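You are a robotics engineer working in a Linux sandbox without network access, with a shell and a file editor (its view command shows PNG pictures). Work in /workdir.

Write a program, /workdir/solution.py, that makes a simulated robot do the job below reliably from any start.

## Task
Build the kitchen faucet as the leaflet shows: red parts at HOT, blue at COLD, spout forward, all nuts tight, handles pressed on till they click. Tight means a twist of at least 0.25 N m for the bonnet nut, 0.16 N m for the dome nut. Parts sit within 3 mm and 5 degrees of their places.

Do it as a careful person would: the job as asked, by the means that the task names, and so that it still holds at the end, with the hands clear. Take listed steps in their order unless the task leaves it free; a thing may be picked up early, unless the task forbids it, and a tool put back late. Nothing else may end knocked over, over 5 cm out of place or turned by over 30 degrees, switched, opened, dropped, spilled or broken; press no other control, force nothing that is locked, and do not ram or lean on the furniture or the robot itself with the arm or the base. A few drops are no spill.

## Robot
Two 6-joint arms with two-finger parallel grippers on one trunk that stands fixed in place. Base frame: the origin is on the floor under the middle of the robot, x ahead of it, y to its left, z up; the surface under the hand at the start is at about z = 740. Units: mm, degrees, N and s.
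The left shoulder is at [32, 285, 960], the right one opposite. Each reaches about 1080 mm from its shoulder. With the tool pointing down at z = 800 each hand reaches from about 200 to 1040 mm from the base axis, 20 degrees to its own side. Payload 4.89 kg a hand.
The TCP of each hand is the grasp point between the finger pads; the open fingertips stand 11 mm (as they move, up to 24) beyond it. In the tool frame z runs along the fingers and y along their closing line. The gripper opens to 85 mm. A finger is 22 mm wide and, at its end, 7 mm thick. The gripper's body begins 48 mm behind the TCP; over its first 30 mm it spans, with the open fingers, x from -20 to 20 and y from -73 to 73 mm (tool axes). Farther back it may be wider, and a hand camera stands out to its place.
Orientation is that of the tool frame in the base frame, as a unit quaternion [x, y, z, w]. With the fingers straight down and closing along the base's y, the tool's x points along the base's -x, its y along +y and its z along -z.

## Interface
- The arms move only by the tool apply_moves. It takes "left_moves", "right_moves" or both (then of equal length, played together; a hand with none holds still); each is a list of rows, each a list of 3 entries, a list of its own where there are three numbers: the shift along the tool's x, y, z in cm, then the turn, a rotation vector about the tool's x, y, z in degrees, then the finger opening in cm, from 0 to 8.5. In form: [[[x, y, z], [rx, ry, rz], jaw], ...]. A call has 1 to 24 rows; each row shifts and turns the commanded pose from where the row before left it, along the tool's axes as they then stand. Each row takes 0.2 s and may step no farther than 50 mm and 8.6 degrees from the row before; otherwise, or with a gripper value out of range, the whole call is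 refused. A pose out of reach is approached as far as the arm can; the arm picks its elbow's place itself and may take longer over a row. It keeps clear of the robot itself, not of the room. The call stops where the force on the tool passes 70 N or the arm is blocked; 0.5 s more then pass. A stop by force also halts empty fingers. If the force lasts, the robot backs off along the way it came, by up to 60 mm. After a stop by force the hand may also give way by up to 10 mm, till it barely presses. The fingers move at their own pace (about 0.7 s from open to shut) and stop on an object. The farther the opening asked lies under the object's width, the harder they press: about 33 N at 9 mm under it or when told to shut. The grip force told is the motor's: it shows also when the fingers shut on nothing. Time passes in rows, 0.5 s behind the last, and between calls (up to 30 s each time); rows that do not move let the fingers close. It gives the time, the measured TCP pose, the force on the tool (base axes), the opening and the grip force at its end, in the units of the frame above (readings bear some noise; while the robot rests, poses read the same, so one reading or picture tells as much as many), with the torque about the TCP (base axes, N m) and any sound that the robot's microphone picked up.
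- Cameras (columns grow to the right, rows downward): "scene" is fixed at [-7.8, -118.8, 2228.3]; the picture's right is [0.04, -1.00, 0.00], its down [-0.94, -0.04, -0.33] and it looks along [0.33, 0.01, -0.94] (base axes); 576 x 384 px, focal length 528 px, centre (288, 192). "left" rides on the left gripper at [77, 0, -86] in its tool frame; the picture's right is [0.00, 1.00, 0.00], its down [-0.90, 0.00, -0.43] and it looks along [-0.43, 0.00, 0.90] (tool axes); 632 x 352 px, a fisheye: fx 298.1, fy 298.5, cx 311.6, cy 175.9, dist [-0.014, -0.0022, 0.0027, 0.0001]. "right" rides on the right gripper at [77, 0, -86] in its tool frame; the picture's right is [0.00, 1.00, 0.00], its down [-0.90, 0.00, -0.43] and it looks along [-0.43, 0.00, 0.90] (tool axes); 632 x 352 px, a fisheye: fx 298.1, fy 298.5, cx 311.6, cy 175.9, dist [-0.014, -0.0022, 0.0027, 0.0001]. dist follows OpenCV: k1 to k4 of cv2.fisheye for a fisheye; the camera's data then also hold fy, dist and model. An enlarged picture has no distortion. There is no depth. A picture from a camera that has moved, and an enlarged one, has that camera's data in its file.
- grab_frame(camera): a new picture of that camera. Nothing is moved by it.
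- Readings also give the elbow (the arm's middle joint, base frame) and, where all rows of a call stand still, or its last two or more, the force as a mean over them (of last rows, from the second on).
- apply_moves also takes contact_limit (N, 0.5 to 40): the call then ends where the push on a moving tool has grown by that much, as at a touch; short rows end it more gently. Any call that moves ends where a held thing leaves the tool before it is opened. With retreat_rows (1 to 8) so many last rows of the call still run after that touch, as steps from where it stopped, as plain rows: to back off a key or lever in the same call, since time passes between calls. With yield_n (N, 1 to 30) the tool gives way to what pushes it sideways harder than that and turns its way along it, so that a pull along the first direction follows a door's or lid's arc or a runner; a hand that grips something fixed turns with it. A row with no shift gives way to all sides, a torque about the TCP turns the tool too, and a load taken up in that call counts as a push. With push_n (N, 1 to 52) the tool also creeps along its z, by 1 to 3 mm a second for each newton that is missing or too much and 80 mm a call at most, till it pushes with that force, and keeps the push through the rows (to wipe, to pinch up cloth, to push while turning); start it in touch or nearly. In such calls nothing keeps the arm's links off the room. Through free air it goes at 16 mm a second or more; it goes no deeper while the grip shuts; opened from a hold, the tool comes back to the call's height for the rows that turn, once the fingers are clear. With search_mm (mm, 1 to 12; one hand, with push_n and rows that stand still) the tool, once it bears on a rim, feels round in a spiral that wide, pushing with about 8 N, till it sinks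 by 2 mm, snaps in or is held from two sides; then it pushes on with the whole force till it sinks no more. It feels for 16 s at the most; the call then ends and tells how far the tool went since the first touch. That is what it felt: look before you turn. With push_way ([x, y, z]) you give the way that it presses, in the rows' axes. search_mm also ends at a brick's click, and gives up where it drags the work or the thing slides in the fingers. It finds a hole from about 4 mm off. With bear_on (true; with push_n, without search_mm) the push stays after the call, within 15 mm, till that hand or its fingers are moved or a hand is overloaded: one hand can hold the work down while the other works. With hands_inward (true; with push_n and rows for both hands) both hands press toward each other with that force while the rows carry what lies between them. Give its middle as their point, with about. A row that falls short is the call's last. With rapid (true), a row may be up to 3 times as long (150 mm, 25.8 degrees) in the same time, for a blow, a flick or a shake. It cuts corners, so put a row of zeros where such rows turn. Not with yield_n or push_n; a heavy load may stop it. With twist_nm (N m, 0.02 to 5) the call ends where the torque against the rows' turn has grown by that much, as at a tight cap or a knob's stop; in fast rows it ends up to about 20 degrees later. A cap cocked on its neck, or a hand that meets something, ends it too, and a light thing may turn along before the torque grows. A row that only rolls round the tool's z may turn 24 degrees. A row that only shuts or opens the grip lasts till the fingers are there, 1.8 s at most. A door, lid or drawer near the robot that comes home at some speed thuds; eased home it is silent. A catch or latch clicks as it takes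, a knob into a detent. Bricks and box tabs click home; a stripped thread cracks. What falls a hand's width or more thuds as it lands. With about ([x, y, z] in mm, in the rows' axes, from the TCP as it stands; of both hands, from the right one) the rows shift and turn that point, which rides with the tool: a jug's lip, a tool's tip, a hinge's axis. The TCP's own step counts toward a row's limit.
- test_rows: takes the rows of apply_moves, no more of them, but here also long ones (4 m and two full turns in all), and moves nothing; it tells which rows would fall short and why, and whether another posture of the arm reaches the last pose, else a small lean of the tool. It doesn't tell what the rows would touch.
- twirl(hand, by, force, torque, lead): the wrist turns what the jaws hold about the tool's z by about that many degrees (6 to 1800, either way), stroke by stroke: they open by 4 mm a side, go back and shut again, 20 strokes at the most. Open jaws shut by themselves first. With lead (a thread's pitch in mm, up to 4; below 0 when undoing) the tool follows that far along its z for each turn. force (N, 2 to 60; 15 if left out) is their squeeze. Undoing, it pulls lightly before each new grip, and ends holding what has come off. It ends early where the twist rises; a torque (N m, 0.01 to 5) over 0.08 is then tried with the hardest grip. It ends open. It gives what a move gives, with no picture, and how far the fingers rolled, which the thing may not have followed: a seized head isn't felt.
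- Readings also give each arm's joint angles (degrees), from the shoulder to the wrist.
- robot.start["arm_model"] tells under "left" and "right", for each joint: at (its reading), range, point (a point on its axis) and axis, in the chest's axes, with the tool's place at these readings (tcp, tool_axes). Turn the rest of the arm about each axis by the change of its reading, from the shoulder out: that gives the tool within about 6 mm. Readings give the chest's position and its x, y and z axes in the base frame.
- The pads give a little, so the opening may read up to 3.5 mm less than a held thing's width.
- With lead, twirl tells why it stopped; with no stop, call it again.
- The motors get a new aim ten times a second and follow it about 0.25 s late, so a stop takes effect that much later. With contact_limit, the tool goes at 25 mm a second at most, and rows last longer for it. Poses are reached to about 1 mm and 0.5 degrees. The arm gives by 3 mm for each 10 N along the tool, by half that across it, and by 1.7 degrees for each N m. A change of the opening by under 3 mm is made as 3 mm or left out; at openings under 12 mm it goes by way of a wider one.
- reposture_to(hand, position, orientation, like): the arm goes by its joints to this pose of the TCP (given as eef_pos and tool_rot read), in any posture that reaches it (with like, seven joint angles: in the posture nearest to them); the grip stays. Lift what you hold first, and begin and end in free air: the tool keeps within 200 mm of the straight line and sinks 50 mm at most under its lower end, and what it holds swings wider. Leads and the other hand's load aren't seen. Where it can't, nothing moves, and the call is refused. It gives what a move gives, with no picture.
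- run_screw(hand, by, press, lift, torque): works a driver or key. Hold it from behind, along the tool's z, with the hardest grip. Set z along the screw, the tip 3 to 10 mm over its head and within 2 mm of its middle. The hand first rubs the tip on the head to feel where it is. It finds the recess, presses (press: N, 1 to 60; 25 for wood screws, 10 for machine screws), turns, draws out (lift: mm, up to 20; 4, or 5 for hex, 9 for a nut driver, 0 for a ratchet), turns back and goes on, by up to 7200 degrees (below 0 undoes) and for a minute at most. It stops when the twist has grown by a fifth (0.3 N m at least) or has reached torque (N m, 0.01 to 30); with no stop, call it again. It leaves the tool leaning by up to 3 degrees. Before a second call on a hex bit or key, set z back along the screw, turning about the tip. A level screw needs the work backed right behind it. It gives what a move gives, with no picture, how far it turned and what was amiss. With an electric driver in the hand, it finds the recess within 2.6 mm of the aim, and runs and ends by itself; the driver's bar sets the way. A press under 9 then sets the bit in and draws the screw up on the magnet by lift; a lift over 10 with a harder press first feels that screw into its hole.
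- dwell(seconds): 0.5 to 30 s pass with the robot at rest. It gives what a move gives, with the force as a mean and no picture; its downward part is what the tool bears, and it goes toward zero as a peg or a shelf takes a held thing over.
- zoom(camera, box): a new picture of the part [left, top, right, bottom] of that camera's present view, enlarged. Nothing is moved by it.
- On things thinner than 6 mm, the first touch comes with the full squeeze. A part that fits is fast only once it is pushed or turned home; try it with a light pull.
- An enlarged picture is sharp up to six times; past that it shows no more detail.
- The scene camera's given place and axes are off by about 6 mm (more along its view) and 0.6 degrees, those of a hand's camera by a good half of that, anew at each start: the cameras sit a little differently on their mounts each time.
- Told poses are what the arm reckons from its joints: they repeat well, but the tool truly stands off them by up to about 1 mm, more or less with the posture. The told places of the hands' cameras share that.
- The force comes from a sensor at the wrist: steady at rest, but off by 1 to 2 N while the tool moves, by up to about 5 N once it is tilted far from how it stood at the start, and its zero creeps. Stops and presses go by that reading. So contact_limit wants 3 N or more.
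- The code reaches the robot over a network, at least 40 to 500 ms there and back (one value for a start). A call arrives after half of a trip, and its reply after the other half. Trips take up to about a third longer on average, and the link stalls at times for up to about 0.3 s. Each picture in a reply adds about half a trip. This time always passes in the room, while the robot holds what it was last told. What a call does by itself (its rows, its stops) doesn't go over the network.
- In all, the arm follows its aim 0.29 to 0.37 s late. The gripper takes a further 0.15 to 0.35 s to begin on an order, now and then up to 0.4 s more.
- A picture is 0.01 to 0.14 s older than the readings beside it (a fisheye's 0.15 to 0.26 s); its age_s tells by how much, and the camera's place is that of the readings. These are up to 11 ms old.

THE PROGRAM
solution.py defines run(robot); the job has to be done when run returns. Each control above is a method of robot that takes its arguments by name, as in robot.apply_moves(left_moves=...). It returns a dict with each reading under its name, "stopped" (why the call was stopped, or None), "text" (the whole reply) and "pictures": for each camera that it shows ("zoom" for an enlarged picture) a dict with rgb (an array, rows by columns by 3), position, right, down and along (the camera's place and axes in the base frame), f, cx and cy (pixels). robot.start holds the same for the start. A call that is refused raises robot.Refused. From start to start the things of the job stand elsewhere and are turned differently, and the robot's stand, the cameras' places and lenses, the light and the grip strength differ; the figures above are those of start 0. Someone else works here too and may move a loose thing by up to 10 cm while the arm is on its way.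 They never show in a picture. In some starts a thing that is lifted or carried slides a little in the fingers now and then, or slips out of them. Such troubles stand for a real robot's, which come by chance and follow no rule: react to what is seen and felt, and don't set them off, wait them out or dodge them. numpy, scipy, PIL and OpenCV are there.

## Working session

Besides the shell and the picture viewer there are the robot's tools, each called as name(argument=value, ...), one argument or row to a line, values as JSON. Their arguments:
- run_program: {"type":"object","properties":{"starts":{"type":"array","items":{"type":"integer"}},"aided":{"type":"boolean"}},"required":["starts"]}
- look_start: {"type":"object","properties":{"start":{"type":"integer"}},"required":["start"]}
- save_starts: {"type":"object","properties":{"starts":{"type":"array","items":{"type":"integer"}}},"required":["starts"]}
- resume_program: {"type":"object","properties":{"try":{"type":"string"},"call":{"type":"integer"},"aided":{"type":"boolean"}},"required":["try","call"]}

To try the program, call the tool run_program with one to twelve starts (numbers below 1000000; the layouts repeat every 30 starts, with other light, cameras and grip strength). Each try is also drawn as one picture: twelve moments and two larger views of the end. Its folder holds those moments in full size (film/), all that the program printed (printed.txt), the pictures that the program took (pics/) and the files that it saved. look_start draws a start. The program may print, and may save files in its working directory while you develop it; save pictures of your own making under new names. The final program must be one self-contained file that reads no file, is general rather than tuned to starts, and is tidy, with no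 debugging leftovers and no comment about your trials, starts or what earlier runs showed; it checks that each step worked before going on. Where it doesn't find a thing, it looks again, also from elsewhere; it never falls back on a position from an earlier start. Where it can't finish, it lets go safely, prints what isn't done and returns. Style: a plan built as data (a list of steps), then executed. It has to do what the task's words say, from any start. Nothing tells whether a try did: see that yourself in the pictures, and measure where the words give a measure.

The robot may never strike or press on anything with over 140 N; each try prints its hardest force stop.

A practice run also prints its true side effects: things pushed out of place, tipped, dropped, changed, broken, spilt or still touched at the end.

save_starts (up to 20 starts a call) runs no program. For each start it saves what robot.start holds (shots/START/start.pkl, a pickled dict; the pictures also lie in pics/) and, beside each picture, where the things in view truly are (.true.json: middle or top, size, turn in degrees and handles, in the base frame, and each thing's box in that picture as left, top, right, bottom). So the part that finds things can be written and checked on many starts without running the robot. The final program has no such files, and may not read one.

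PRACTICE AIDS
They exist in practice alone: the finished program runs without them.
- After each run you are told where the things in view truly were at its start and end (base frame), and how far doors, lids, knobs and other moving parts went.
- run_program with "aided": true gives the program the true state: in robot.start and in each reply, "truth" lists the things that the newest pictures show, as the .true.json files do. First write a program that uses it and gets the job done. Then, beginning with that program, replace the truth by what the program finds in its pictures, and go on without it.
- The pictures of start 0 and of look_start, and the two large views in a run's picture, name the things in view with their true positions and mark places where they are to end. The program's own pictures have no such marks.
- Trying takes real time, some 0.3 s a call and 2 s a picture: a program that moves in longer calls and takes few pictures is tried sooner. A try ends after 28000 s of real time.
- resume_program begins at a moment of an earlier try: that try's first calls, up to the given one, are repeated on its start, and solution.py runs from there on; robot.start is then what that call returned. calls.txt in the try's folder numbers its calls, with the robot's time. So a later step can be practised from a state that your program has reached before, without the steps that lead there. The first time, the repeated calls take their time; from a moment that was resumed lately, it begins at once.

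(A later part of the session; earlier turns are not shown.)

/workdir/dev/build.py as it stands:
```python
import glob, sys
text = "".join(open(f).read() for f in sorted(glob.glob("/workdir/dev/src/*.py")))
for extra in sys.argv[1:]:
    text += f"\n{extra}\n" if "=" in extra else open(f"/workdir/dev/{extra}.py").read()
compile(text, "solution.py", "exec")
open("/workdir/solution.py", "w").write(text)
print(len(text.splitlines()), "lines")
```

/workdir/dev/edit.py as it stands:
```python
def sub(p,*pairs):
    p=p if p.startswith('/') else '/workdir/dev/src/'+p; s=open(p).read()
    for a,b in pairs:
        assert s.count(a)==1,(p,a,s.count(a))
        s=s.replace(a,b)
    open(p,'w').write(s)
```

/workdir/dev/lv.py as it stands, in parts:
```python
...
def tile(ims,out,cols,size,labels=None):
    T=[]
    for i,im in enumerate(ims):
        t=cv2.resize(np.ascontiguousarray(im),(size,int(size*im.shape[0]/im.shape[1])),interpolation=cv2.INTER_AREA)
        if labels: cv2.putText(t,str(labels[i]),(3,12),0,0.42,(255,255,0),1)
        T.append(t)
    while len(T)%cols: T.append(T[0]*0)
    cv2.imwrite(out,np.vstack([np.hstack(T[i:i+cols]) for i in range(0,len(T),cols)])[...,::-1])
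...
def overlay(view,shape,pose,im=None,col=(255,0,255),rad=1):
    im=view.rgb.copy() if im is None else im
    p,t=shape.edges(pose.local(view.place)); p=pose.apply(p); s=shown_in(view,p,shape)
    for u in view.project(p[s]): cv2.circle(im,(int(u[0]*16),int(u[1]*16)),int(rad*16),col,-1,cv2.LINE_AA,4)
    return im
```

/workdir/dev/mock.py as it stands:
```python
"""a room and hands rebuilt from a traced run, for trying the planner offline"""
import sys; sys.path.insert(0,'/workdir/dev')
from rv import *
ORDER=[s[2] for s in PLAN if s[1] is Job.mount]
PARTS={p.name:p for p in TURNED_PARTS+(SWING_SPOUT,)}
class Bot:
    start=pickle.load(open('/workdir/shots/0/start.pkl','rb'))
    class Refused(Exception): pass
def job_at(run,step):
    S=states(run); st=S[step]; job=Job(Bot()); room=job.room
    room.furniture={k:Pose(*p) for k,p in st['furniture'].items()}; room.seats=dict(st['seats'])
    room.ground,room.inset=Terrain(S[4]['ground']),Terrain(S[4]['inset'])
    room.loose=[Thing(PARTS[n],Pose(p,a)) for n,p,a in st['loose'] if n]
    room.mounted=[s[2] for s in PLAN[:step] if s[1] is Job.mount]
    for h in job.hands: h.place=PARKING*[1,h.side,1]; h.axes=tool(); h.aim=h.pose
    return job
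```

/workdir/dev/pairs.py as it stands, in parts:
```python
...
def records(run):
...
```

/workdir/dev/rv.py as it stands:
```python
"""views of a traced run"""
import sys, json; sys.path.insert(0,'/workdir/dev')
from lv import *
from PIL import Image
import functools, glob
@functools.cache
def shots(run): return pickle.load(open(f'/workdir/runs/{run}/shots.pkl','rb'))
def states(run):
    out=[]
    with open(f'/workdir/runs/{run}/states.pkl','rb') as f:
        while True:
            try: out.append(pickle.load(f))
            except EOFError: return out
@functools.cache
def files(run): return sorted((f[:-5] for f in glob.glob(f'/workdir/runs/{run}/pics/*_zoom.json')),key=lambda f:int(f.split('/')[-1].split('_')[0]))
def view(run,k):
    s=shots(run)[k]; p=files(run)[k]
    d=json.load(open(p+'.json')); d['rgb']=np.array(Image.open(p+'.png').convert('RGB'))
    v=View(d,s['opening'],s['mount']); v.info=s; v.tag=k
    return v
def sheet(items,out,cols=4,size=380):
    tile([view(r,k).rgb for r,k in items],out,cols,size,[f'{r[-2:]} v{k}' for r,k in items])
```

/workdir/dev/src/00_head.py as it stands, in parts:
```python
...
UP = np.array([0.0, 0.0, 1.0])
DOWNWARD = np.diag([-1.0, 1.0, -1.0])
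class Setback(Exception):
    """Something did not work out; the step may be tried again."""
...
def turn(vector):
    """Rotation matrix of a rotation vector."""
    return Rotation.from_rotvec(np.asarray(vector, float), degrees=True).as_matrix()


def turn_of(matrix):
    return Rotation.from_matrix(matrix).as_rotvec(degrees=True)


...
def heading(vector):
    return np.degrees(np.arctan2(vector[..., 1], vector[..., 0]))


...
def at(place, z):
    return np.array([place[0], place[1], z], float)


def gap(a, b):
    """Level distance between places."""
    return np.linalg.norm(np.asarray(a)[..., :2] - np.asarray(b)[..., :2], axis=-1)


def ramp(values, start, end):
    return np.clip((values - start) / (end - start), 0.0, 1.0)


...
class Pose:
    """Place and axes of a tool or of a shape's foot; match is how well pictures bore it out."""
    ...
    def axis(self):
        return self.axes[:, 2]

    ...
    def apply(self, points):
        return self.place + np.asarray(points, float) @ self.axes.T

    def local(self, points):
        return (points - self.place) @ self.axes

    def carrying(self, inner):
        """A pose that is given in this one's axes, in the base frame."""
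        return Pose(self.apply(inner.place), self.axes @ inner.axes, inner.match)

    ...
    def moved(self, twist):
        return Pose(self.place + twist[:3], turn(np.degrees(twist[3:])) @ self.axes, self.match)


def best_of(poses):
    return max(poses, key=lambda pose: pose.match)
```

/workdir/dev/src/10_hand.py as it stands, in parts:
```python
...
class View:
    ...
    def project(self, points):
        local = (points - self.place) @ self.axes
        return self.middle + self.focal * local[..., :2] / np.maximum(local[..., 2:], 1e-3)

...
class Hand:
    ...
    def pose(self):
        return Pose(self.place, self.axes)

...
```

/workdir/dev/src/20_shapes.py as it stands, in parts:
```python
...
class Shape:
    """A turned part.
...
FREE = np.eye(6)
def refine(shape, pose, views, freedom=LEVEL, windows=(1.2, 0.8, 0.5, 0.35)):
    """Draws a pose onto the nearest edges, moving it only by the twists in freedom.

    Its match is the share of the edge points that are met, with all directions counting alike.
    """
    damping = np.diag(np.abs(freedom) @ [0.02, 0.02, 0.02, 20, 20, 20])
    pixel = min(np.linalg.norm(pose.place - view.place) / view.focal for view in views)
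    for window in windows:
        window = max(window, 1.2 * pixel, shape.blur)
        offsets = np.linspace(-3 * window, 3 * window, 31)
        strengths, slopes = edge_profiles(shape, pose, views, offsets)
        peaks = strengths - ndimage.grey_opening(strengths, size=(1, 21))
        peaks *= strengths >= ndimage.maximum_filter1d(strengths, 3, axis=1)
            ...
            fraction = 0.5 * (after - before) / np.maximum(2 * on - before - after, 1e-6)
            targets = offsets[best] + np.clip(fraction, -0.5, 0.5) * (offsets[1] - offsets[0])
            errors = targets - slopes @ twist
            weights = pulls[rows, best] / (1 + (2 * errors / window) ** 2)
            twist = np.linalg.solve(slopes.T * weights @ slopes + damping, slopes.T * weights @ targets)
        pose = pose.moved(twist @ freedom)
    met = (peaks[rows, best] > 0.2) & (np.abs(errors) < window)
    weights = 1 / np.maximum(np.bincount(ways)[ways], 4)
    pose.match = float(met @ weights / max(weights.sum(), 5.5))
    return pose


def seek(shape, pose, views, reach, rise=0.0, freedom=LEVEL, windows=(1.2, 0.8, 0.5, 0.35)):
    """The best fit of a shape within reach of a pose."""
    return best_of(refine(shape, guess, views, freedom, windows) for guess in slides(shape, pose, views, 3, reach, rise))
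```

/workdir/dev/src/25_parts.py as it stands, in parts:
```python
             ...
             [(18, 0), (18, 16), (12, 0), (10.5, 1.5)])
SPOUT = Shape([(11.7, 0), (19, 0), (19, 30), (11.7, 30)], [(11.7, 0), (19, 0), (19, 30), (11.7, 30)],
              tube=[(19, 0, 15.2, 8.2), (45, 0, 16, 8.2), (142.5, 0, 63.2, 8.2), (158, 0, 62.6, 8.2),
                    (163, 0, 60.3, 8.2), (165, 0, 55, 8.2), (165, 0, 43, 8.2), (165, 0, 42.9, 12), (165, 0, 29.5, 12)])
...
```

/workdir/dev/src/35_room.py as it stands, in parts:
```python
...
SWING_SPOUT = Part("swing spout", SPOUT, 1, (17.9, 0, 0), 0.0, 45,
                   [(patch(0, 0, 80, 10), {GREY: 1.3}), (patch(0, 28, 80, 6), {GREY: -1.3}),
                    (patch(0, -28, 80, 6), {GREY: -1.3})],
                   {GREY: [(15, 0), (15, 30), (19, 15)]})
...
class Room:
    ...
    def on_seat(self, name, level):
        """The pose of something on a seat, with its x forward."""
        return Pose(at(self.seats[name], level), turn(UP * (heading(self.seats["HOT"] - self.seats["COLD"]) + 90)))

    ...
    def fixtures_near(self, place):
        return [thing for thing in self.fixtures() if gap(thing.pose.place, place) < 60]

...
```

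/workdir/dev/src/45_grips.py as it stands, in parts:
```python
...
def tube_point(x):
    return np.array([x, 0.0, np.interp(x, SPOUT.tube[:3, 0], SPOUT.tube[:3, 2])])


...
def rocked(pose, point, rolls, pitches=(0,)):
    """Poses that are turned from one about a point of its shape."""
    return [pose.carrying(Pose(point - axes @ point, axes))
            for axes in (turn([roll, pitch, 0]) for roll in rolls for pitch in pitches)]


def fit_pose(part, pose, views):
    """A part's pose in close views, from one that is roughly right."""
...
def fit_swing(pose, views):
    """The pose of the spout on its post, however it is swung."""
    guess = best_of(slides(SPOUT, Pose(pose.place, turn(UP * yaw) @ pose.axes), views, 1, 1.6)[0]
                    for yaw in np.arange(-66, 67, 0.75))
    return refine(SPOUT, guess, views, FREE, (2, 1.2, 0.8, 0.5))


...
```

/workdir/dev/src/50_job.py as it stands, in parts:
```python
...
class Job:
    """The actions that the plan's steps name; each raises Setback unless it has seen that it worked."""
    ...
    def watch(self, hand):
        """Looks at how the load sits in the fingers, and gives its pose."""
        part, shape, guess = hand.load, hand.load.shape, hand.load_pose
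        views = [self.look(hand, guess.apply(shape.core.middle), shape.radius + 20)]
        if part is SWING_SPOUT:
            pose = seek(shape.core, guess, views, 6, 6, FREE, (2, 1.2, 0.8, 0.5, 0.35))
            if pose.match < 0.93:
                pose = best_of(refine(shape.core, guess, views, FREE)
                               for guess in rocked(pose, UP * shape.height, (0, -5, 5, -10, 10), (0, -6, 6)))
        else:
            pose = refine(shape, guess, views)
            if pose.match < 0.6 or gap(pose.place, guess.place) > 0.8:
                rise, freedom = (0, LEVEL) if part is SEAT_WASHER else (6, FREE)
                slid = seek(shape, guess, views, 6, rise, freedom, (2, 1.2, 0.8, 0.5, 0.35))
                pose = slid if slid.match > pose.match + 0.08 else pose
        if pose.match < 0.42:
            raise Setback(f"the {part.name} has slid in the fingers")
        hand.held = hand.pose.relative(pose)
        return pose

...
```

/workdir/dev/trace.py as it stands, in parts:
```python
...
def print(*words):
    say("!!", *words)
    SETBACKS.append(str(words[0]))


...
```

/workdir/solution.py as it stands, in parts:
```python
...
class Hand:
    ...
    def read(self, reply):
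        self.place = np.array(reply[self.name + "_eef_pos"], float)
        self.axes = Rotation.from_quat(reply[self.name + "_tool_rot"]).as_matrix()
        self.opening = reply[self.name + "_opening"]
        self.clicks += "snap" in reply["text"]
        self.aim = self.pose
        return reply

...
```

```bash
cd /workdir; cat > dev/t_sp5.py <<'EOF'
import sys,re,time; sys.path.insert(0,'/workdir/dev')
from pairs import *
from mock import *
np.set_printoptions(precision=1,suppress=True,linewidth=200)
for s in sys.argv[1:]:
    run='024_start'+s
    for rec in records(run):
        if 'spout' not in rec['title']: continue
        vs=[view(run,k) for k in rec['views']]
        t=time.time()
        if 'mount' in rec['title']:
            c=vs[0].info['point']
            if rec['true'] is None: continue
            yaw=heading(c-rec['place'])
            pitch=12 if rec['tilt']<40 else 0
            a=turn(UP*yaw)@turn([0,pitch,0])
            if rec['tilt']>40:
                p=best_of(seek(SPOUT,g,vs,8,4) for g in [Pose(rec['place'],turn(UP*(yaw-heading(b@SPOUT.middle)))@b) for b in (turn([90,0,0]),turn([-90,0,0]))])
            else: p=Pose(c-a@SPOUT.middle,a)
            f=fit_pose(SWING_SPOUT,p,vs)
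            w=fit_pose(SWING_SPOUT,rocked(f,SPOUT.middle,[180])[0],vs)
            nxt=view(run,rec['views'][1]+1)
            last=seek(SPOUT,f,[nxt],3); off=seek(SPOUT,f.moved(np.r_[f.axes[:,0]*8,0,0,0]),[nxt],3)
            print(s,rec['views'],'old',rec['place'],rec['tilt'],rec['match'],'new',f.place,round(f.tilt,1),round(f.match,2),'mid',f.apply([78.5,0,39]),'true',rec['true'],rec['true_tilt'],'| flipped',round(w.match,2),round(w.tilt),'| last',round(last.match,2),round(gap(last.place,f.place),1),'off',round(off.match,2),f'{time.time()-t:.0f}s',flush=True)
        else:
            step=[i for i,x in enumerate(states(run)) if x['title']==rec['title']][0]
            job=job_at(run,step); goal=job.room.on_seat('POST',794)
            for v in vs: v.screens=job.room.fixtures_near(v.info['point'])
            p=fit_swing(goal,vs)
            print(s,rec['views'],'swing old',rec['match'],'new',p.place,round(p.tilt,1),round(p.match,2),'off',round(heading(goal.local(p.apply(tube_point(140)))),1),flush=True)
EOF
python3 dev/t_sp5.py 60 61 62 63 > /tmp/o1 2>&1 & python3 dev/t_sp5.py 65 66 72 > /tmp/o2 2>&1; wait; cat /tmp/o1 /tmp/o2
```

```text
60 (169, 170) old [ 668.1 -422.1  758.8] 17.1 0.78 new [ 667.8 -422.3  758.8] 16.7 0.88 mid [ 669.6 -508.6  774.4] true [ 669. -508.  775.] 17.0 | flipped 0.67 162 | last 0.99 0.2 off 0.67 8s
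60 (203, 204) swing old 0.41 new [550.1  -5.7 792.6] 1.5 0.66 off -6.8
60 (217, 218) swing old 0.56 new [551.   -5.6 795.4] 1.8 0.75 off -7.0
60 (219, 220) swing old 0.53 new [551.2  -5.7 794. ] 1.9 0.73 off 0.6
60 (226, 227) swing old 0.53 new [551.2  -5.  792.5] 1.5 0.71 off -0.0
61 (151, 152) old [ 442.1 -291.9  757.5] 17.4 0.7 new [ 441.8 -292.4  757.4] 16.9 0.83 mid [ 359.4 -317.9  772.9] true [ 358. -317.  775.] 17.0 | flipped 0.51 150 | last 0.87 1.3 off 0.88 8s
61 (205, 206) swing old 0.51 new [515.   97.9 794.1] 2.0 0.69 off -9.8
61 (207, 208) swing old 0.45 new [514.7  98.6 796.1] 2.5 0.66 off 0.5
61 (209, 210) swing old 0.49 new [514.8  98.6 795.3] 2.3 0.71 off 0.4
61 (216, 217) swing old 0.5 new [515.   98.9 794.7] 2.4 0.69 off 0.3
62 (174, 175) swing old 0.77 new [543.5  70.9 794. ] 0.8 0.05 off 19.1
62 (178, 179) old [ 629.7 -370.9  743. ] 11.5 0.76 new [ 629.7 -371.1  742.9] 11.6 0.87 mid [ 551.3 -339.2  765.7] true [ 551. -338.  766.] 12.0 | flipped 0.57 159 | last 0.98 0.4 off 0.55 8s
62 (210, 211) swing old 0.43 new [544.5  68.9 789.3] 0.9 0.68 off -9.0
62 (212, 213) swing old 0.42 new [543.8  69.  792.1] 0.5 0.68 off 0.3
62 (226, 227) swing old 0.53 new [545.7  70.2 794.6] 1.8 0.72 off 0.3
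62 (233, 234) swing old 0.55 new [545.1  69.8 791.3] 0.8 0.71 off -1.6
63 (149, 150) old [ 551.9 -396.6  757.1] 13.4 0.72 new [ 551.6 -395.8  757.3] 14.7 0.83 mid [ 521.6 -476.1  775.2] true [ 521. -476.  775.] 17.0 | flipped 0.74 173 | last 1.0 0.7 off 0.6 8s
63 (202, 203) old [510.4 -59.7 784.1] 27.4 0.3 new [519.4 -50.5 786.7] 9.5 0.42 mid [435.9 -42.4 812.2] true [ 367. -291.  766.] 12.0 | flipped 0.35 91 | last 0.0 4.2 off 0.0 8s
63 (204, 205) old [ 385.  -375.   741.4] 12.2 0.74 new [ 384.4 -374.6  741.7] 11.3 0.91 mid [ 368.5 -291.5  764.6] true [ 367. -291.  766.] 12.0 | flipped 0.55 174 | last 1.0 0.8 off 0.51 7s
63 (237, 238) swing old 0.53 new [516.5 -50.9 792.7] 2.8 0.71 off -9.0
63 (239, 240) swing old 0.47 new [514.4 -49.2 795.1] 1.6 0.69 off -0.1
63 (246, 247) swing old 0.48 new [514.8 -51.3 792.3] 1.0 0.66 off -1.6
63 (248, 249) swing old 0.5 new [514.4 -49.1 795.6] 1.6 0.67 off 0.3
65 (157, 158) old [ 543.1 -432.8  758.6] 17.3 0.76 new [ 543.8 -431.8  759.1] 19.7 0.8 mid [ 513.4 -513.3  769.6] true [ 513. -515.  774.] 17.0 | flipped 0.66 157 | last 0.9 0.5 off 0.55 7s
65 (190, 191) swing old 0.51 new [459.1 -12.3 791. ] 1.7 0.7 off -11.6
65 (192, 193) swing old 0.51 new [459.6 -12.1 791.4] 1.1 0.71 off -1.3
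65 (194, 195) swing old 0.51 new [460.1 -11.7 792.3] 0.9 0.74 off -0.3
65 (201, 202) swing old 0.53 new [459.9 -11.9 792.3] 0.4 0.7 off -0.7
66 (169, 170) old [ 775.1 -332.5  758.8] 87.5 0.58 new [ 775.1 -332.4  759. ] 87.6 0.78 mid [ 859.5 -309.1  755.5] true [ 859. -312.  755.] 90.0 | flipped 0.37 165 | last 0.94 0.3 off 0.71 8s
66 (173, 174) old [ 592.  -434.7  738.5] 8.0 0.26 new [ 585.6 -431.1  741.4] 10.7 0.5 mid [ 652.  -481.8  768.1] true [ 661. -475.  755.] 90.0 | flipped 0.56 169 | last 0.0 4.2 off 0.0 7s
66 (187, 188) old [ 582.1 -439.9  757.4] 86.6 0.53 new [ 582.2 -440.   758.1] 87.0 0.84 mid [ 662.5 -474.7  752.3] true [ 661. -475.  755.] 90.0 | flipped 0.48 178 | last 0.0 4.2 off 0.0 8s
66 (201, 202) old [ 581.  -440.4  757.6] 90.3 0.69 new [ 581.3 -440.6  757.6] 89.6 0.9 mid [ 661.8 -474.6  751.3] true [ 661. -475.  755.] 90.0 | flipped 0.47 163 | last 0.98 0.6 off 0.62 9s
66 (205, 206) old [ 579.6 -428.   756.5] 65.1 0.34 new [ 579.2 -427.2  755.8] 84.8 0.64 mid [ 644.2 -485.9  759.9] true [ 648. -481.  755.] 90.0 | flipped 0.44 169 | last 0.0 4.2 off 0.0 9s
66 (219, 220) old [ 579.6 -428.1  756.9] 85.1 0.57 new [ 579.1 -428.7  757.9] 88.3 0.86 mid [ 649.3 -480.7  751.6] true [ 648. -481.  755.] 90.0 | flipped 0.38 27 | last 0.8 0.4 off 0.62 9s
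66 (236, 237) old [737.4   7.1 788.4] 10.0 0.24 new [732.7   9.2 797.3] 11.0 0.43 mid [651.2  30.5 821.2] true [ 648. -481.  755.] 90.0 | flipped 0.4 87 | last 0.0 4.2 off 0.0 7s
66 (238, 239) old [ 579.5 -428.1  756.1] 84.8 0.54 new [ 578.7 -428.8  757.3] 89.5 0.87 mid [ 649.2 -480.6  751.2] true [ 648. -481.  755.] 90.0 | flipped 0.44 7 | last 0.0 4.2 off 0.0 8s
66 (252, 253) old [ 579.3 -428.2  756.9] 85.4 0.55 new [ 578.7 -428.7  757.8] 88.8 0.87 mid [ 649.  -480.7  751.3] true [ 648. -481.  755.] 90.0 | flipped 0.42 17 | last 0.0 4.2 off 0.0 8s
66 (266, 267) old [ 579.8 -427.9  757. ] 84.8 0.57 new [ 579.1 -428.5  758.1] 88.2 0.87 mid [ 649.4 -480.6  751.7] true [ 648. -481.  755.] 90.0 | flipped 0.39 19 | last 0.93 0.3 off 0.66 8s
66 (283, 284) old [737.2   6.8 788.9] 9.6 0.25 new [717.1 -14.5 837.7] 72.6 0.39 mid [649.6  35.4 812.7] true [ 648. -481.  755.] 90.0 | flipped 0.36 111 | last 0.0 4.2 off 0.0 8s
66 (285, 286) old [ 579.8 -428.1  756.3] 84.7 0.57 new [ 579.1 -428.7  757.6] 88.8 0.87 mid [ 649.4 -480.7  751.2] true [ 648. -481.  755.] 90.0 | flipped 0.44 7 | last 0.98 0.8 off 0.65 8s
66 (302, 303) old [735.6  11.6 786.8] 13.9 0.31 new [736.1  12.1 784.3] 16.4 0.5 mid [651.4  24.3 803.4] true [ 648. -481.  755.] 90.0 | flipped 0.47 168 | last 0.0 4.2 off 0.0 7s
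66 (304, 305) old [ 580.3 -426.8  751.6] 85.3 0.48 new [ 580.4 -427.   751.2] 85.3 0.7 mid [ 649.9 -480.4  751.4] true [ 648. -481.  755.] 90.0 | flipped 0.41 6 | last 0.0 4.2 off 0.0 8s
66 (318, 319) old [ 578.8 -428.9  758.4] 90.4 0.62 new [ 579.5 -428.7  757.9] 86.8 0.81 mid [ 649.7 -480.8  752.4] true [ 648. -481.  755.] 90.0 | flipped 0.42 21 | last 0.79 0.3 off 0.59 8s
72 (160, 161) old [ 370.2 -542.8  742.9] 10.7 0.8 new [ 369.8 -542.7  742.3] 11.8 0.94 mid [ 450.7 -517.2  764.5] true [ 451. -518.  766.] 12.0 | flipped 0.54 170 | last 1.0 0.9 off 0.52 7s
72 (198, 199) swing old 0.44 new [505.3 -42.5 792.6] 0.4 0.67 off -9.4
72 (200, 201) swing old 0.44 new [505.3 -42.9 791.8] 1.2 0.68 off -1.0
72 (207, 208) swing old 0.45 new [504.6 -42.1 794.8] 1.7 0.65 off -2.0
72 (209, 210) swing old 0.5 new [505.5 -43.7 792.6] 1.2 0.68 off -1.8
72 (211, 212) swing old 0.47 new [505.8 -44.1 792.1] 1.9 0.66 off -1.5
```

```bash
cd /workdir; cat > /tmp/e3.py <<'EOF'
import sys; sys.path.insert(0,'dev')
from edit import sub
sub('20_shapes.py',
('''    Its match is the share of the edge points that are met, with all directions counting alike.
''','''    Its match is the share of the edge points that are met beyond chance, with all directions counting alike.
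'''),
('''    pose.match = float(met @ weights / max(weights.sum(), 5.5))
''','''    pose.match = float(ramp(met @ weights / max(weights.sum(), 5.5), 0.3 * shape.blur, 1.0))
'''))
sub('50_job.py',('''            if pose.match < 0.42:
                raise Setback("the spout is not seen on its post")''','''            if pose.match < 0.3:
                raise Setback("the spout is not seen on its post")'''))
EOF
python3 /tmp/e3.py; cat > dev/t_sp6.py <<'EOF'
import sys,re,time; sys.path.insert(0,'/workdir/dev')
from mock import *
np.set_printoptions(precision=1,suppress=True,linewidth=200)
for s in sys.argv[1:]:
    run='024_start'+s; S=shots(run); job=Job(Bot()); ims=[]
    for k,sh in enumerate(S):
        if sh['held'] and sh['held'][0]=='swing spout':
            v=view(run,k); held=Pose(*sh['held'][1:]); tool_=Pose(v.tool_place,v.tool_axes)
            if np.linalg.norm(tool_.carrying(held).apply(SPOUT.core.middle)-sh['point'])>3: continue
            h=job.hands[0]; h.place,h.axes,h.load,h.held=v.tool_place,v.tool_axes,SWING_SPOUT,held
            job.look=lambda *a: v
            t=time.time(); p=job.watch(h)
            print(s,k,'before',held.place,turn_of(DOWNWARD.T@held.axes)[:2] if 0 else held.axis[:2]*57.3,'after',h.held.place,h.held.axis[:2]*57.3,round(p.match,2),f'{time.time()-t:.1f}s')
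EOF
python3 dev/t_sp6.py 63 61 72 | awk 'NR<14 || NR>32'
```

```text
63 154 before [60.9  1.2 39. ] [0.1 2.4] after [61.2  1.  37.3] [-4.   7.2] 0.89 0.3s
63 155 before [57.7  3.2 39.8] [3.4 2. ] after [61.2  0.9 38.1] [-4.8  7.9] 0.87 0.3s
63 156 before [57.7  3.7 39.9] [2.9 2.3] after [61.2  1.  38. ] [-4.9  7.8] 0.89 0.3s
63 157 before [57.3  3.2 39.5] [3.6 2.7] after [59.8  2.1 39.2] [-2.5  5.9] 0.89 0.3s
63 158 before [56.4  2.6 39.3] [5.4 4. ] after [61.3  1.1 38. ] [-5.2  7.7] 0.86 0.3s
63 159 before [57.5  3.2 39.3] [3.9 2.5] after [61.3  1.1 37.9] [-5.2  7.7] 0.89 0.3s
63 160 before [57.6  3.5 39.4] [3.  2.2] after [60.1  1.9 38.8] [-3.1  6.1] 0.86 0.3s
63 161 before [57.6  3.6 39.2] [2.9 1.8] after [60.1  1.9 38.7] [-3.2  6.1] 0.86 0.3s
63 162 before [57.4  3.6 39.1] [3.3 2.1] after [61.3  1.  37.6] [-5.3  7.8] 0.85 0.3s
63 163 before [57.2  3.3 39.4] [3.4 2.6] after [61.4  1.1 37.4] [-5.6  7.6] 0.89 0.3s
63 164 before [57.8  3.8 39. ] [2.8 1.5] after [61.4  1.1 37.3] [-5.6  7.7] 0.87 0.3s
63 165 before [58.1  3.9 38.7] [2.5 1.5] after [61.3  1.  37.3] [-5.4  7.8] 0.91 0.3s
63 166 before [58.   2.4 39. ] [2.7 4.5] after [61.3  0.9 37.4] [-5.4  7.9] 0.88 0.3s
63 186 before [57.   7.3 36. ] [ 2.1 -5.3] after [62.1  1.1 34.8] [-8.   7.1] 0.86 0.3s
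63 187 before [57.2  7.  36.5] [ 2.1 -5. ] after [60.4  0.7 35.6] [-4.7  8. ] 0.73 0.2s
63 209 before [69.7 -1.1 44.4] [ 0.  -1.1] after [71.2 -0.2 42.4] [-2.4 -2.1] 0.99 0.1s
63 210 before [71.3 -0.6 42.5] [-2.4 -2.1] after [71.  -0.1 42.5] [-2.  -2.3] 0.95 0.1s
63 211 before [71.4 -0.2 42.3] [-2.  -2.5] after [73.  -2.1 41.7] [-6.2  1.7] 0.83 0.3s
61 156 before [35.2  0.6 22.7] [-14.9  -0.5] after [34.1  0.3 23.6] [-14.   -0.9] 0.88 0.3s
61 157 before [34.4  0.7 24.1] [-15.6  -1. ] after [34.3  0.2 22.8] [-16.  -1.] 0.77 0.3s
61 158 before [34.6  0.7 22.6] [-16.   -1.1] after [34.4  0.2 22.9] [-16.4  -0.8] 0.75 0.3s
61 159 before [34.8  0.7 22.6] [-16.4  -1.1] after [34.1  0.2 23. ] [-14.8  -0.8] 0.81 0.3s
72 165 before [59.4  0.4 39.3] [ 0.2 -0.4] after [59.2 -0.1 39.6] [ 0.  -0.4] 0.95 0.1s
72 166 before [59.3 -0.6 39.7] [-0.  -0.7] after [58.7  0.7 39.6] [ 1. -2.] 0.96 0.1s
72 167 before [58.7  0.4 39.4] [ 1.  -1.7] after [58.3  0.6 39.6] [ 1.8 -1.7] 0.97 0.1s
72 168 before [58.7  0.3 39.2] [ 1.1 -1.6] after [59.4 -0.2 39.4] [-0.4 -0. ] 0.96 0.1s
72 169 before [59.4 -0.6 39.1] [-0.6  0. ] after [59.5 -0.1 39.3] [-0.6 -0.1] 0.95 0.1s
72 170 before [59.5 -0.6 39.1] [-0.7 -0. ] after [59.3  0.5 39.2] [-0.3 -1.5] 0.97 0.1s
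72 171 before [58.6 -0.8 39.4] [0.8 0.5] after [59.4 -1.3 38.9] [-0.5  2.3] 0.78 0.3s
```

```bash
cd /workdir; cat > dev/t_sp7.py <<'EOF'
import sys,re,time; sys.path.insert(0,'/workdir/dev')
from mock import *
ims=[]
for s,k in (('63',154),('63',160),('61',157),('72',165),('63',209),('63',211)):
    run='024_start'+s; sh=shots(run)[k]; job=Job(Bot())
    v=view(run,k); held=Pose(*sh['held'][1:])
    h=job.hands[0]; h.place,h.axes,h.load,h.held=v.tool_place,v.tool_axes,SWING_SPOUT,held
    job.look=lambda *a: v
    p=job.watch(h); im=overlay(v,SPOUT.core,p,rad=1.3); n=im.shape[0]; c=v.project(p.apply([0,0,22])).astype(int); w=int(n*0.33)
    ims.append(np.pad(im,((w,w),(w,w),(0,0)))[c[1]:c[1]+2*w,c[0]:c[0]+2*w])
tile(ims,'/tmp/a.png',3,600)
EOF
python3 dev/t_sp7.py
```

```text
(no output)
```

View /tmp/a.png

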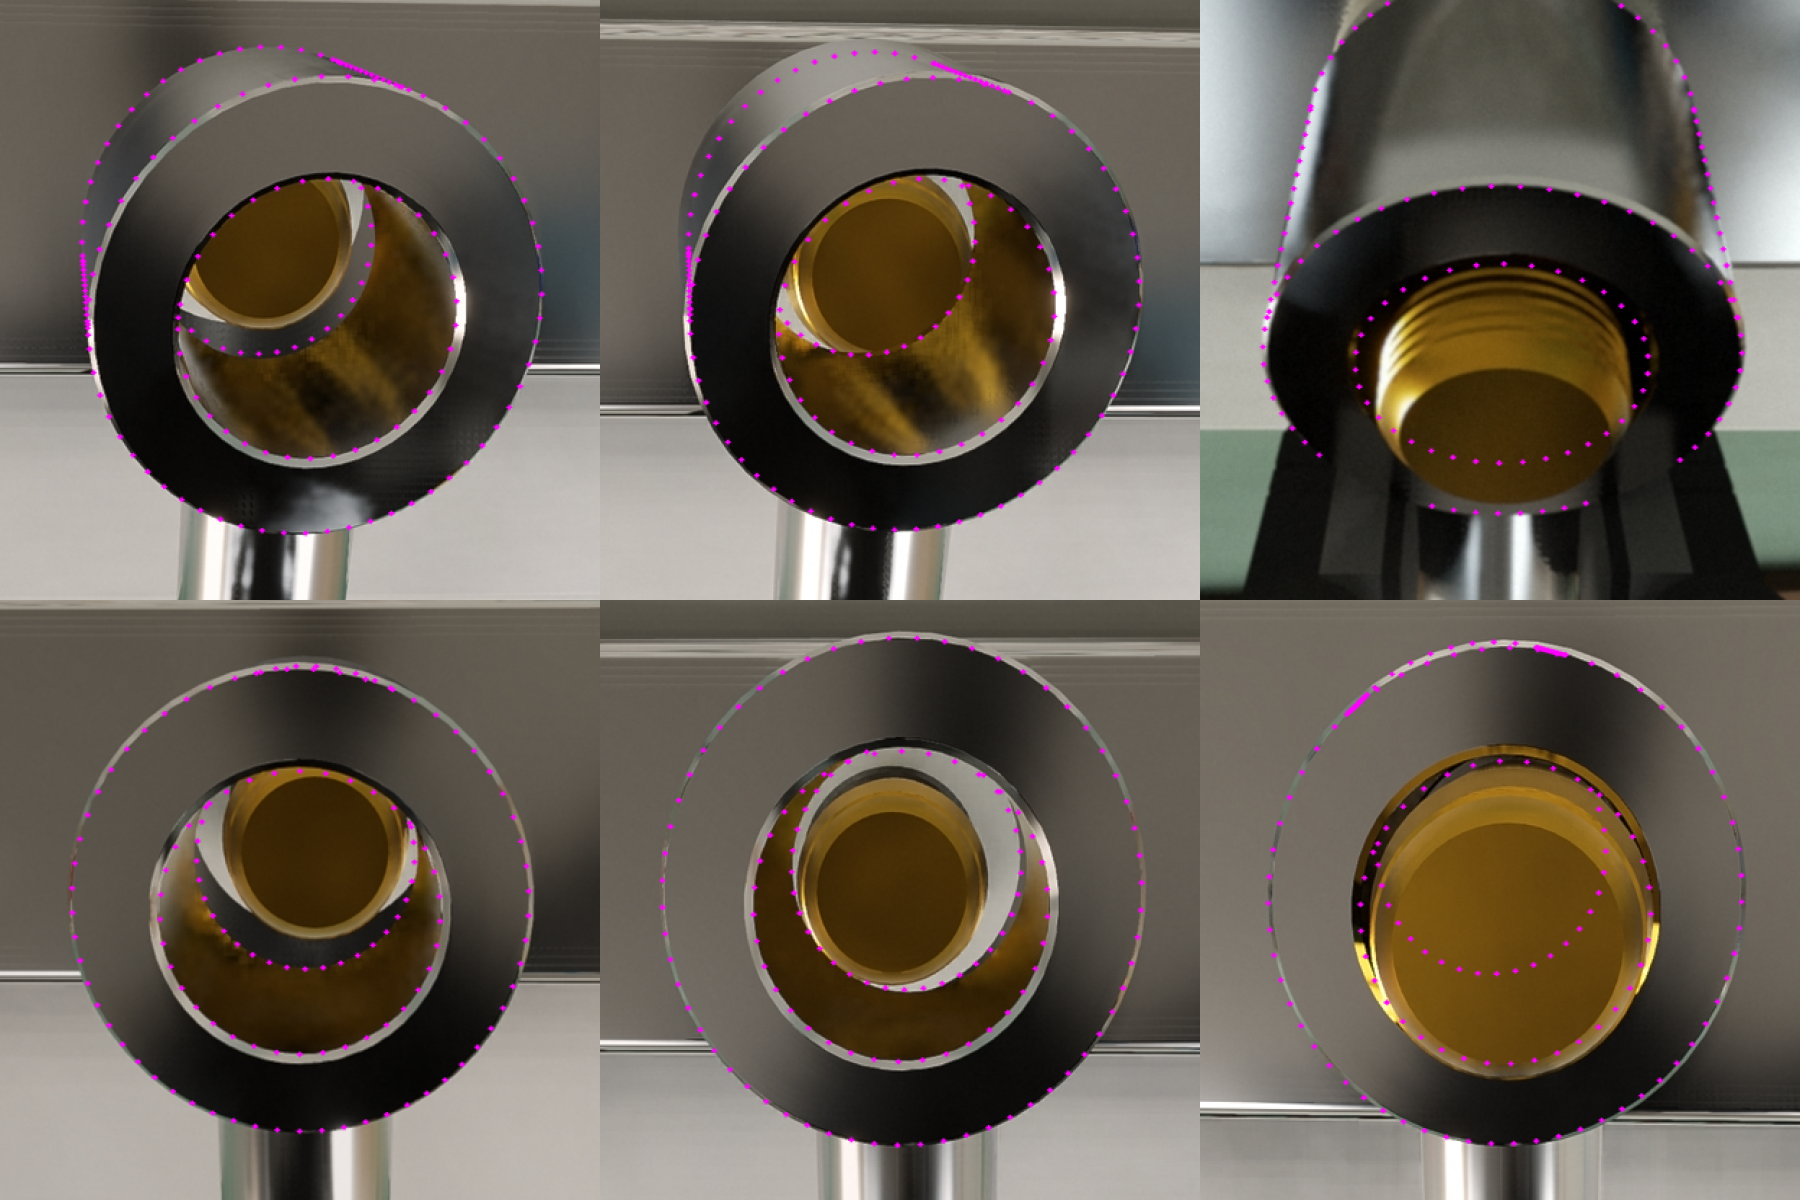

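```bash
cd /workdir; cat > /tmp/e4.py <<'EOF'
import sys; sys.path.insert(0,'dev')
from edit import sub
sub('25_parts.py',
('''SPOUT = Shape([(11.7, 0), (19, 0), (19, 30), (11.7, 30)], [(11.7, 0), (19, 0), (19, 30), (11.7, 30)],
''','''SPOUT = Shape([(12.4, 0), (18.3, 0), (19, 0.7), (19, 29.3), (18.3, 30), (12.4, 30), (11.7, 29.3), (11.7, 0.7)],
              [(11.7, 0.7), (19, 0.7), (19, 29.3), (12.4, 30)],
'''))
sub('50_job.py',('''            if pose.match < 0.93:
                pose = best_of(refine(shape.core, guess, views, FREE)
                               for guess in rocked(pose, UP * shape.height, (0, -5, 5, -10, 10), (0, -6, 6)))
''','''            other = best_of(refine(shape.core, guess, views, FREE)
                            for guess in rocked(pose, UP * shape.height, (0, -4, 4, -9, 9), (0, -4, 4, -9, 9)))
            pose = other if other.match > pose.match + 0.03 else pose
'''))
EOF
python3 /tmp/e4.py; cat > dev/t_sp6.py <<'EOF'
import sys,re,time; sys.path.insert(0,'/workdir/dev')
from mock import *
np.set_printoptions(precision=1,suppress=True,linewidth=200)
for s in sys.argv[1:]:
    run='024_start'+s; S=shots(run); ims=[]
    job=job_at(run,[i for i,x in enumerate(states(run)) if 'swing spout' in x['title']][0]); job.room.seats=states(run)[-1]['seats']
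    for k,sh in enumerate(S):
        if sh['held'] and sh['held'][0]=='swing spout':
            v=view(run,k); held=Pose(*sh['held'][1:]); tool_=Pose(v.tool_place,v.tool_axes)
            if np.linalg.norm(tool_.carrying(held).apply(SPOUT.core.middle)-sh['point'])>3: continue
            h=job.hands[0]; h.place,h.axes,h.load,h.held=v.tool_place,v.tool_axes,SWING_SPOUT,held
            v.screens=job.room.fixtures_near(sh['point'])
            job.look=lambda *a: v
            t=time.time(); p=job.watch(h)
            print(s,k,'after',h.held.place,h.held.axis[:2]*57.3,round(p.match,2),'foot',p.place-at(job.room.seats['POST'],0),round(p.tilt,1))
EOF
python3 dev/t_sp6.py 63 61 72 60 62 65| awk 'NR<14 || NR>32'
```

```text
63 154 after [61.3  0.9 37.3] [-5.2  8. ] 0.9 foot [  0.5   1.  842.6] 7.5
63 155 after [61.2  0.9 37.4] [-5.   8.1] 0.96 foot [  3.6   3.1 843.9] 10.5
63 156 after [61.3  1.  37.3] [-5.2  8. ] 0.99 foot [  3.    2.8 838.2] 9.9
63 157 after [61.4  1.1 37.2] [-5.4  7.9] 0.97 foot [  3.2   3.1 838.7] 10.0
63 158 after [61.4  1.1 37.3] [-5.4  7.9] 0.91 foot [  5.4   2.4 841.8] 11.5
63 159 after [61.4  1.1 37.2] [-5.4  7.9] 0.94 foot [  3.9   2.6 842.1] 11.0
63 160 after [61.4  1.1 36.9] [-5.7  7.9] 0.92 foot [  3.8   3.2 839.4] 10.5
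63 161 after [61.4  1.1 36.9] [-5.7  7.9] 0.92 foot [  3.9   3.4 839.4] 10.6
63 162 after [61.5  1.1 36.8] [-5.8  7.8] 0.93 foot [  3.9   3.3 841.5] 10.6
63 163 after [61.5  1.1 36.7] [-5.9  7.8] 0.95 foot [  5.3   3.5 839.8] 10.7
63 164 after [61.5  1.1 36.6] [-6.   7.8] 0.94 foot [  5.1   3.4 839.7] 10.7
63 165 after [61.5  1.  36.6] [-5.9  7.9] 0.97 foot [  2.7   3.3 841.7] 10.5
63 166 after [61.3  0.9 36.6] [-5.6  8.1] 0.95 foot [  2.8   2.1 842.6] 9.4
63 186 after [62.1  1.  33.9] [-8.2  7.3] 0.92 foot [  3.8   7.9 841.9] 16.2
63 187 after [62.1  1.  34. ] [-8.3  7.3] 0.93 foot [  3.8   7.9 841.6] 16.2
63 209 after [71.2 -0.1 41.7] [-2.5 -2.5] 0.99 foot [  2.2  -1.3 843.6] 2.8
63 210 after [71.2 -0.  41.7] [-2.5 -2.5] 0.98 foot [ -0.3  -0.  841.8] 0.4
63 211 after [70.9 -0.2 42.2] [-1.7 -2. ] 0.97 foot [ -0.3   0.9 793.3] 0.7
61 156 after [34.5  0.3 25.4] [-17.6  -0.8] 0.82 foot [ -0.2   0.4 838.7] 2.9
61 157 after [34.8  0.2 22.3] [-17.1  -0.9] 0.8 foot [  1.5   0.2 800.8] 1.5
61 158 after [34.8  0.2 22.2] [-17.3  -0.8] 0.85 foot [  1.6   0.3 799. ] 1.7
61 159 after [34.6  0.2 22.1] [-15.8  -0.8] 0.92 foot [  1.2   0.3 794.1] 0.1
72 165 after [59.6 -0.1 38.8] [-0.6 -0.4] 0.99 foot [  0.    0.4 841.1] 0.7
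72 166 after [58.8 -0.3 38.8] [0.9 0.3] 0.98 foot [ -0.   -0.3 825.5] 1.1
72 167 after [58.6  0.4 38.7] [ 1.2 -1.3] 0.99 foot [ -0.4  -0.9 825.4] 1.4
72 168 after [58.8  0.1 38.7] [ 0.9 -0.7] 0.96 foot [  0.4  -0.1 828.3] 1.1
72 169 after [59.   0.  38.7] [ 0.4 -0.5] 0.95 foot [ -0.3  -0.7 828.3] 0.8
72 170 after [58.6  0.3 38.6] [ 1.2 -1. ] 1.0 foot [ -1.   -1.  824.8] 1.7
72 171 after [58.8 -0.5 38.7] [0.7 0.8] 0.99 foot [ -0.7   0.2 794.9] 1.6
60 174 after [59.9  0.8 39.5] [-0.1  4.6] 0.99 foot [  0.1   1.  840.5] 3.8
60 175 after [60.   0.8 39.4] [-0.2  4.6] 1.0 foot [  0.5  -0.  841.8] 0.8
60 176 after [60.2  0.6 39.1] [-0.8  5.3] 0.98 foot [  0.4   0.1 824.9] 1.5
60 177 after [60.1  0.4 39.2] [-0.6  5.6] 0.99 foot [  0.5   0.2 794.4] 1.8
62 183 after [58.9  0.2 43.1] [-0.3  0.5] 0.99 foot [ -0.1   1.6 840.9] 0.9
62 184 after [60.  -0.3 43.1] [-2.5  1.5] 0.96 foot [  1.6   2.8 795.7] 2.9
65 162 after [59.4  0.2 39.5] [-0.1  2.8] 0.98 foot [ -2.4   0.2 841.3] 3.2
65 163 after [59.4  0.2 39.5] [-0.1  2.7] 0.99 foot [ -1.1  -0.5 842.2] 1.0
65 164 after [58.7  0.2 39.9] [1.3 2.9] 1.0 foot [ -2.2  -0.9 795.5] 1.2
```

```bash
cd /workdir; grep -v test: runs/024_start61/log.txt | awk '/== mount the dome/{p=1} /== tighten the dome/{p=0} p' | cut -c1-200;  awk '$1>=590 && $1<=597' runs/024_start61/moves.txt | cut -c1-220; for s in 60 66; do grep -v test: runs/024_start$s/log.txt | grep -B4 -A9 "cartridge is no longer" | cut -c1-170; done
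```

```text
[1004s c584] == mount the dome nut at POST
[1011s c590]    fit [520.9 437.3 740. ] tilt 0.0 m 0.90 v171,172 
[1011s c590]   inspect [520.9 437.3 740. ] tilt 0.0 m 0.90 true [522.0, 438.0, 751.0] tilt 0 
[1014s c593]    last [520.7 437.3 740. ] tilt 0.0 m 0.85 moved 0.2 v173 
[1018s c594]   straddle left [520.8 437.3 739.9] tilt 0.0 m 0.88 tool [520.9 437.7 766.8] yaw -45 tilt 0 jaw 50 v173 
[1021s c596] !! mount the dome nut at POST: the fingers do not hold the dome nut
[1073s c639]   chart body[514.  98.]1.06 board[308. 132.]0.92 rest[ 460. -306.]0.88 leaflet[670. 186.]1.10 | dome_nut[450. 422.]0.99 
[1083s c645]    sits? [515.5  98.8 821. ] tilt 0.0 m 0.10 raw 0.28 v186,187 
[1083s c645]    sits? [516.8  98.4 815.9] tilt 7.1 m 0.03 raw 0.45 v186,187 
[1088s c651]    fit [515.3  98.9 818.9] tilt 0.0 m 0.03 v188,189 
[1088s c651]   inspect [507.9 118.6 845.7] tilt 78.6 m 0.25 true [450.0, 422.0, 751.0] tilt 0 
[1088s c651]   sits False true [450.0, 422.0, 751.0] tilt 0 
[1105s c658]    fit [449.1 421.3 740.4] tilt 0.0 m 0.90 v190,191 
[1105s c658]   inspect [449.1 421.3 740.4] tilt 0.0 m 0.90 true [450.0, 422.0, 751.0] tilt 0 
[1108s c661]    last [448.8 421.4 740.4] tilt 0.0 m 0.87 moved 0.4 v192 
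[1112s c662]   straddle left [449.1 421.3 740.1] tilt 0.0 m 0.88 tool [449.8 421.  766.8] yaw -30 tilt 0 jaw 50 v192 
[1114s c664]   grasp open 34.7 held [ 0.7 -1.2 26.8] m 0.72 slant 0 able ['left', 'right'] 
[1121s c669]    fixture [514.   99.4 790. ] tilt 0.0 m 0.97 moved 1.4 v194 
[1121s c669]   seat [514.   99.4 790. ] yaw -76 v194 
[1123s c671]    watch [514.6  98.5 840.6] tilt 0.2 m 0.90 held [-0.3 -0.8 26.7] v195 
[1125s c673]    watch [514.1  99.1 841. ] tilt 0.2 m 0.86 held [-0.7 -1.2 26.7] v196 
[1128s c676]    watch [514.1  99.5 833.6] tilt 0.2 m 0.87 held [-0.6 -1.1 26.7] v197 
[1128s c676]   lower ok [514.1  99.5 833.6] 
[1136s c684]    sits? [514.1  99.3 833.4] tilt 0.0 m 0.96 raw 0.96 v198,199 
[1136s c684]   sits True true [515.0, 100.0, 845.0] tilt 0 
590 view 172 left place [573.5 451.7 859.8] aim [574.2 452.2 859.8]
592 1014.4 left 8 aim [520.9 437.3 807.2] off [-0.4  0.2  0.8] jaw 50.0 50.3 F [0.6, -1.6, 0.7] 0.1  
593 view 173 left place [519.8 437.  808. ] aim [520.6 437.4 807.8]
594 1018.2 left 14 aim [520.8 437.3 767.1] off [ 0.1  0.4 -0.3] jaw 50.0 50.3 F [0.5, -1.7, 0.7] 0.2 {'contact_limit': 6.0} 
595 1019.6 left 1 aim [520.9 437.4 767. ] off [ 0.   0.3 -0.3] jaw 30.5 30.4 F [0.7, -1.5, 0.7] 0.1  
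596 1021.0 left 1 aim [520.9 437.5 766.9] off [ 0.   0.2 -0.1] jaw 43.0 43.3 F [0.6, -1.6, 0.6] 0.2  
597 1022.0 left 1 aim [520.9 437.5 766.9] off [ 0.   0.2 -0.1] jaw 43.0 43.3 F [0.5, -1.6, 0.7] 0.0  
[213s c154] == mount the hot cartridge at HOT
[219s c160]    fit [ 448.7 -298.4  739.5] tilt 0.0 m 0.79 v48,49 
[219s c160]   inspect [ 448.7 -298.4  739.5] tilt 0.0 m 0.79 true [448.0, -299.0, 763.0] tilt 0 
[226s c163]    last [ 448.8 -294.3  739.5] tilt 0.0 m 0.00 moved 4.1 v50 
[226s c163] !! mount the hot cartridge at HOT: the hot cartridge is no longer where it was seen
[275s c206]   chart body[550.  -6.]1.06 board[386.  60.]0.85 rest[ 622. -428.]0.83 leaflet[686.  28.]1.05 | swing_spout[ 668. -427.]0.70 hot_handle[ 370. -358.]1.20 cold_
[286s c212]    sits? [553.2  93.8 796.6] tilt 0.0 m 0.05 raw 0.42 v63,64 
[286s c212]    sits? [553.5  93.5 797.6] tilt 1.7 m 0.02 raw 0.48 v63,64 
[290s c218]    fit [548.8  95.4 799.3] tilt 0.0 m 0.06 v65,66 
[290s c218]   inspect [548.3  97.5 833.3] tilt 173.8 m 0.30 true [374.0, -257.0, 763.0] tilt 0 
[290s c218]   sits False true [374.0, -257.0, 763.0] tilt 0 
[302s c224]    fit [ 374.4 -256.6  740.2] tilt 0.0 m 0.80 v67,68 
[302s c224]   inspect [ 374.4 -256.6  740.2] tilt 0.0 m 0.80 true [374.0, -257.0, 763.0] tilt 0 
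[308s c227]    last [ 373.9 -256.6  740.2] tilt 0.0 m 0.90 moved 0.4 v69 
[204s c148] == mount the hot cartridge at HOT
[209s c154]    fit [ 842.  -243.9  739.1] tilt 0.0 m 0.83 v48,49 
[209s c154]   inspect [ 842.  -243.9  739.1] tilt 0.0 m 0.83 true [842.0, -244.0, 763.0] tilt 0 
[216s c157]    last [ 839.9 -246.1  739.1] tilt 0.0 m 0.00 moved 3.0 v50 
[216s c157] !! mount the hot cartridge at HOT: the hot cartridge is no longer where it was seen
[269s c201]   chart body[736.  10.]1.14 board[558. -32.]0.86 rest[ 806. -378.]0.91 leaflet[916. -14.]1.08 | swing_spout[ 777. -333.]0.77 hot_handle[ 606. -382.]1.18 cold_
[283s c207]    sits? [757.7 105.9 798.4] tilt 0.0 m 0.00 raw 0.42 v63,64 
[283s c207]    sits? [757.6 105.9 798.4] tilt 0.5 m 0.00 raw 0.42 v63,64 
[288s c213]    fit [758.1 109.3 797.3] tilt 0.0 m 0.09 v65,66 
[288s c213]   inspect [753.9 103.  803.3] tilt 16.2 m 0.08 true [778.0, -207.0, 763.0] tilt 0 
[288s c213]   sits False true [778.0, -207.0, 763.0] tilt 0 
[299s c219]    fit [ 778.4 -207.4  739.4] tilt 0.0 m 0.85 v67,68 
[299s c219]   inspect [ 778.4 -207.4  739.4] tilt 0.0 m 0.85 true [778.0, -207.0, 763.0] tilt 0 
[306s c222]    last [ 778.3 -207.2  739.4] tilt 0.0 m 0.89 moved 0.2 v69 
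```

```bash
cd /workdir; python3 dev/build.py trace ATTEMPTS=4 && python3 -c "import ast;ast.parse(open('solution.py').read())"; df -h /workdir | tail -1; du -sh runs
```

```text
2005 lines
/dev/vda        252G  2.9G   79G   4% /
1.4G	runs
```

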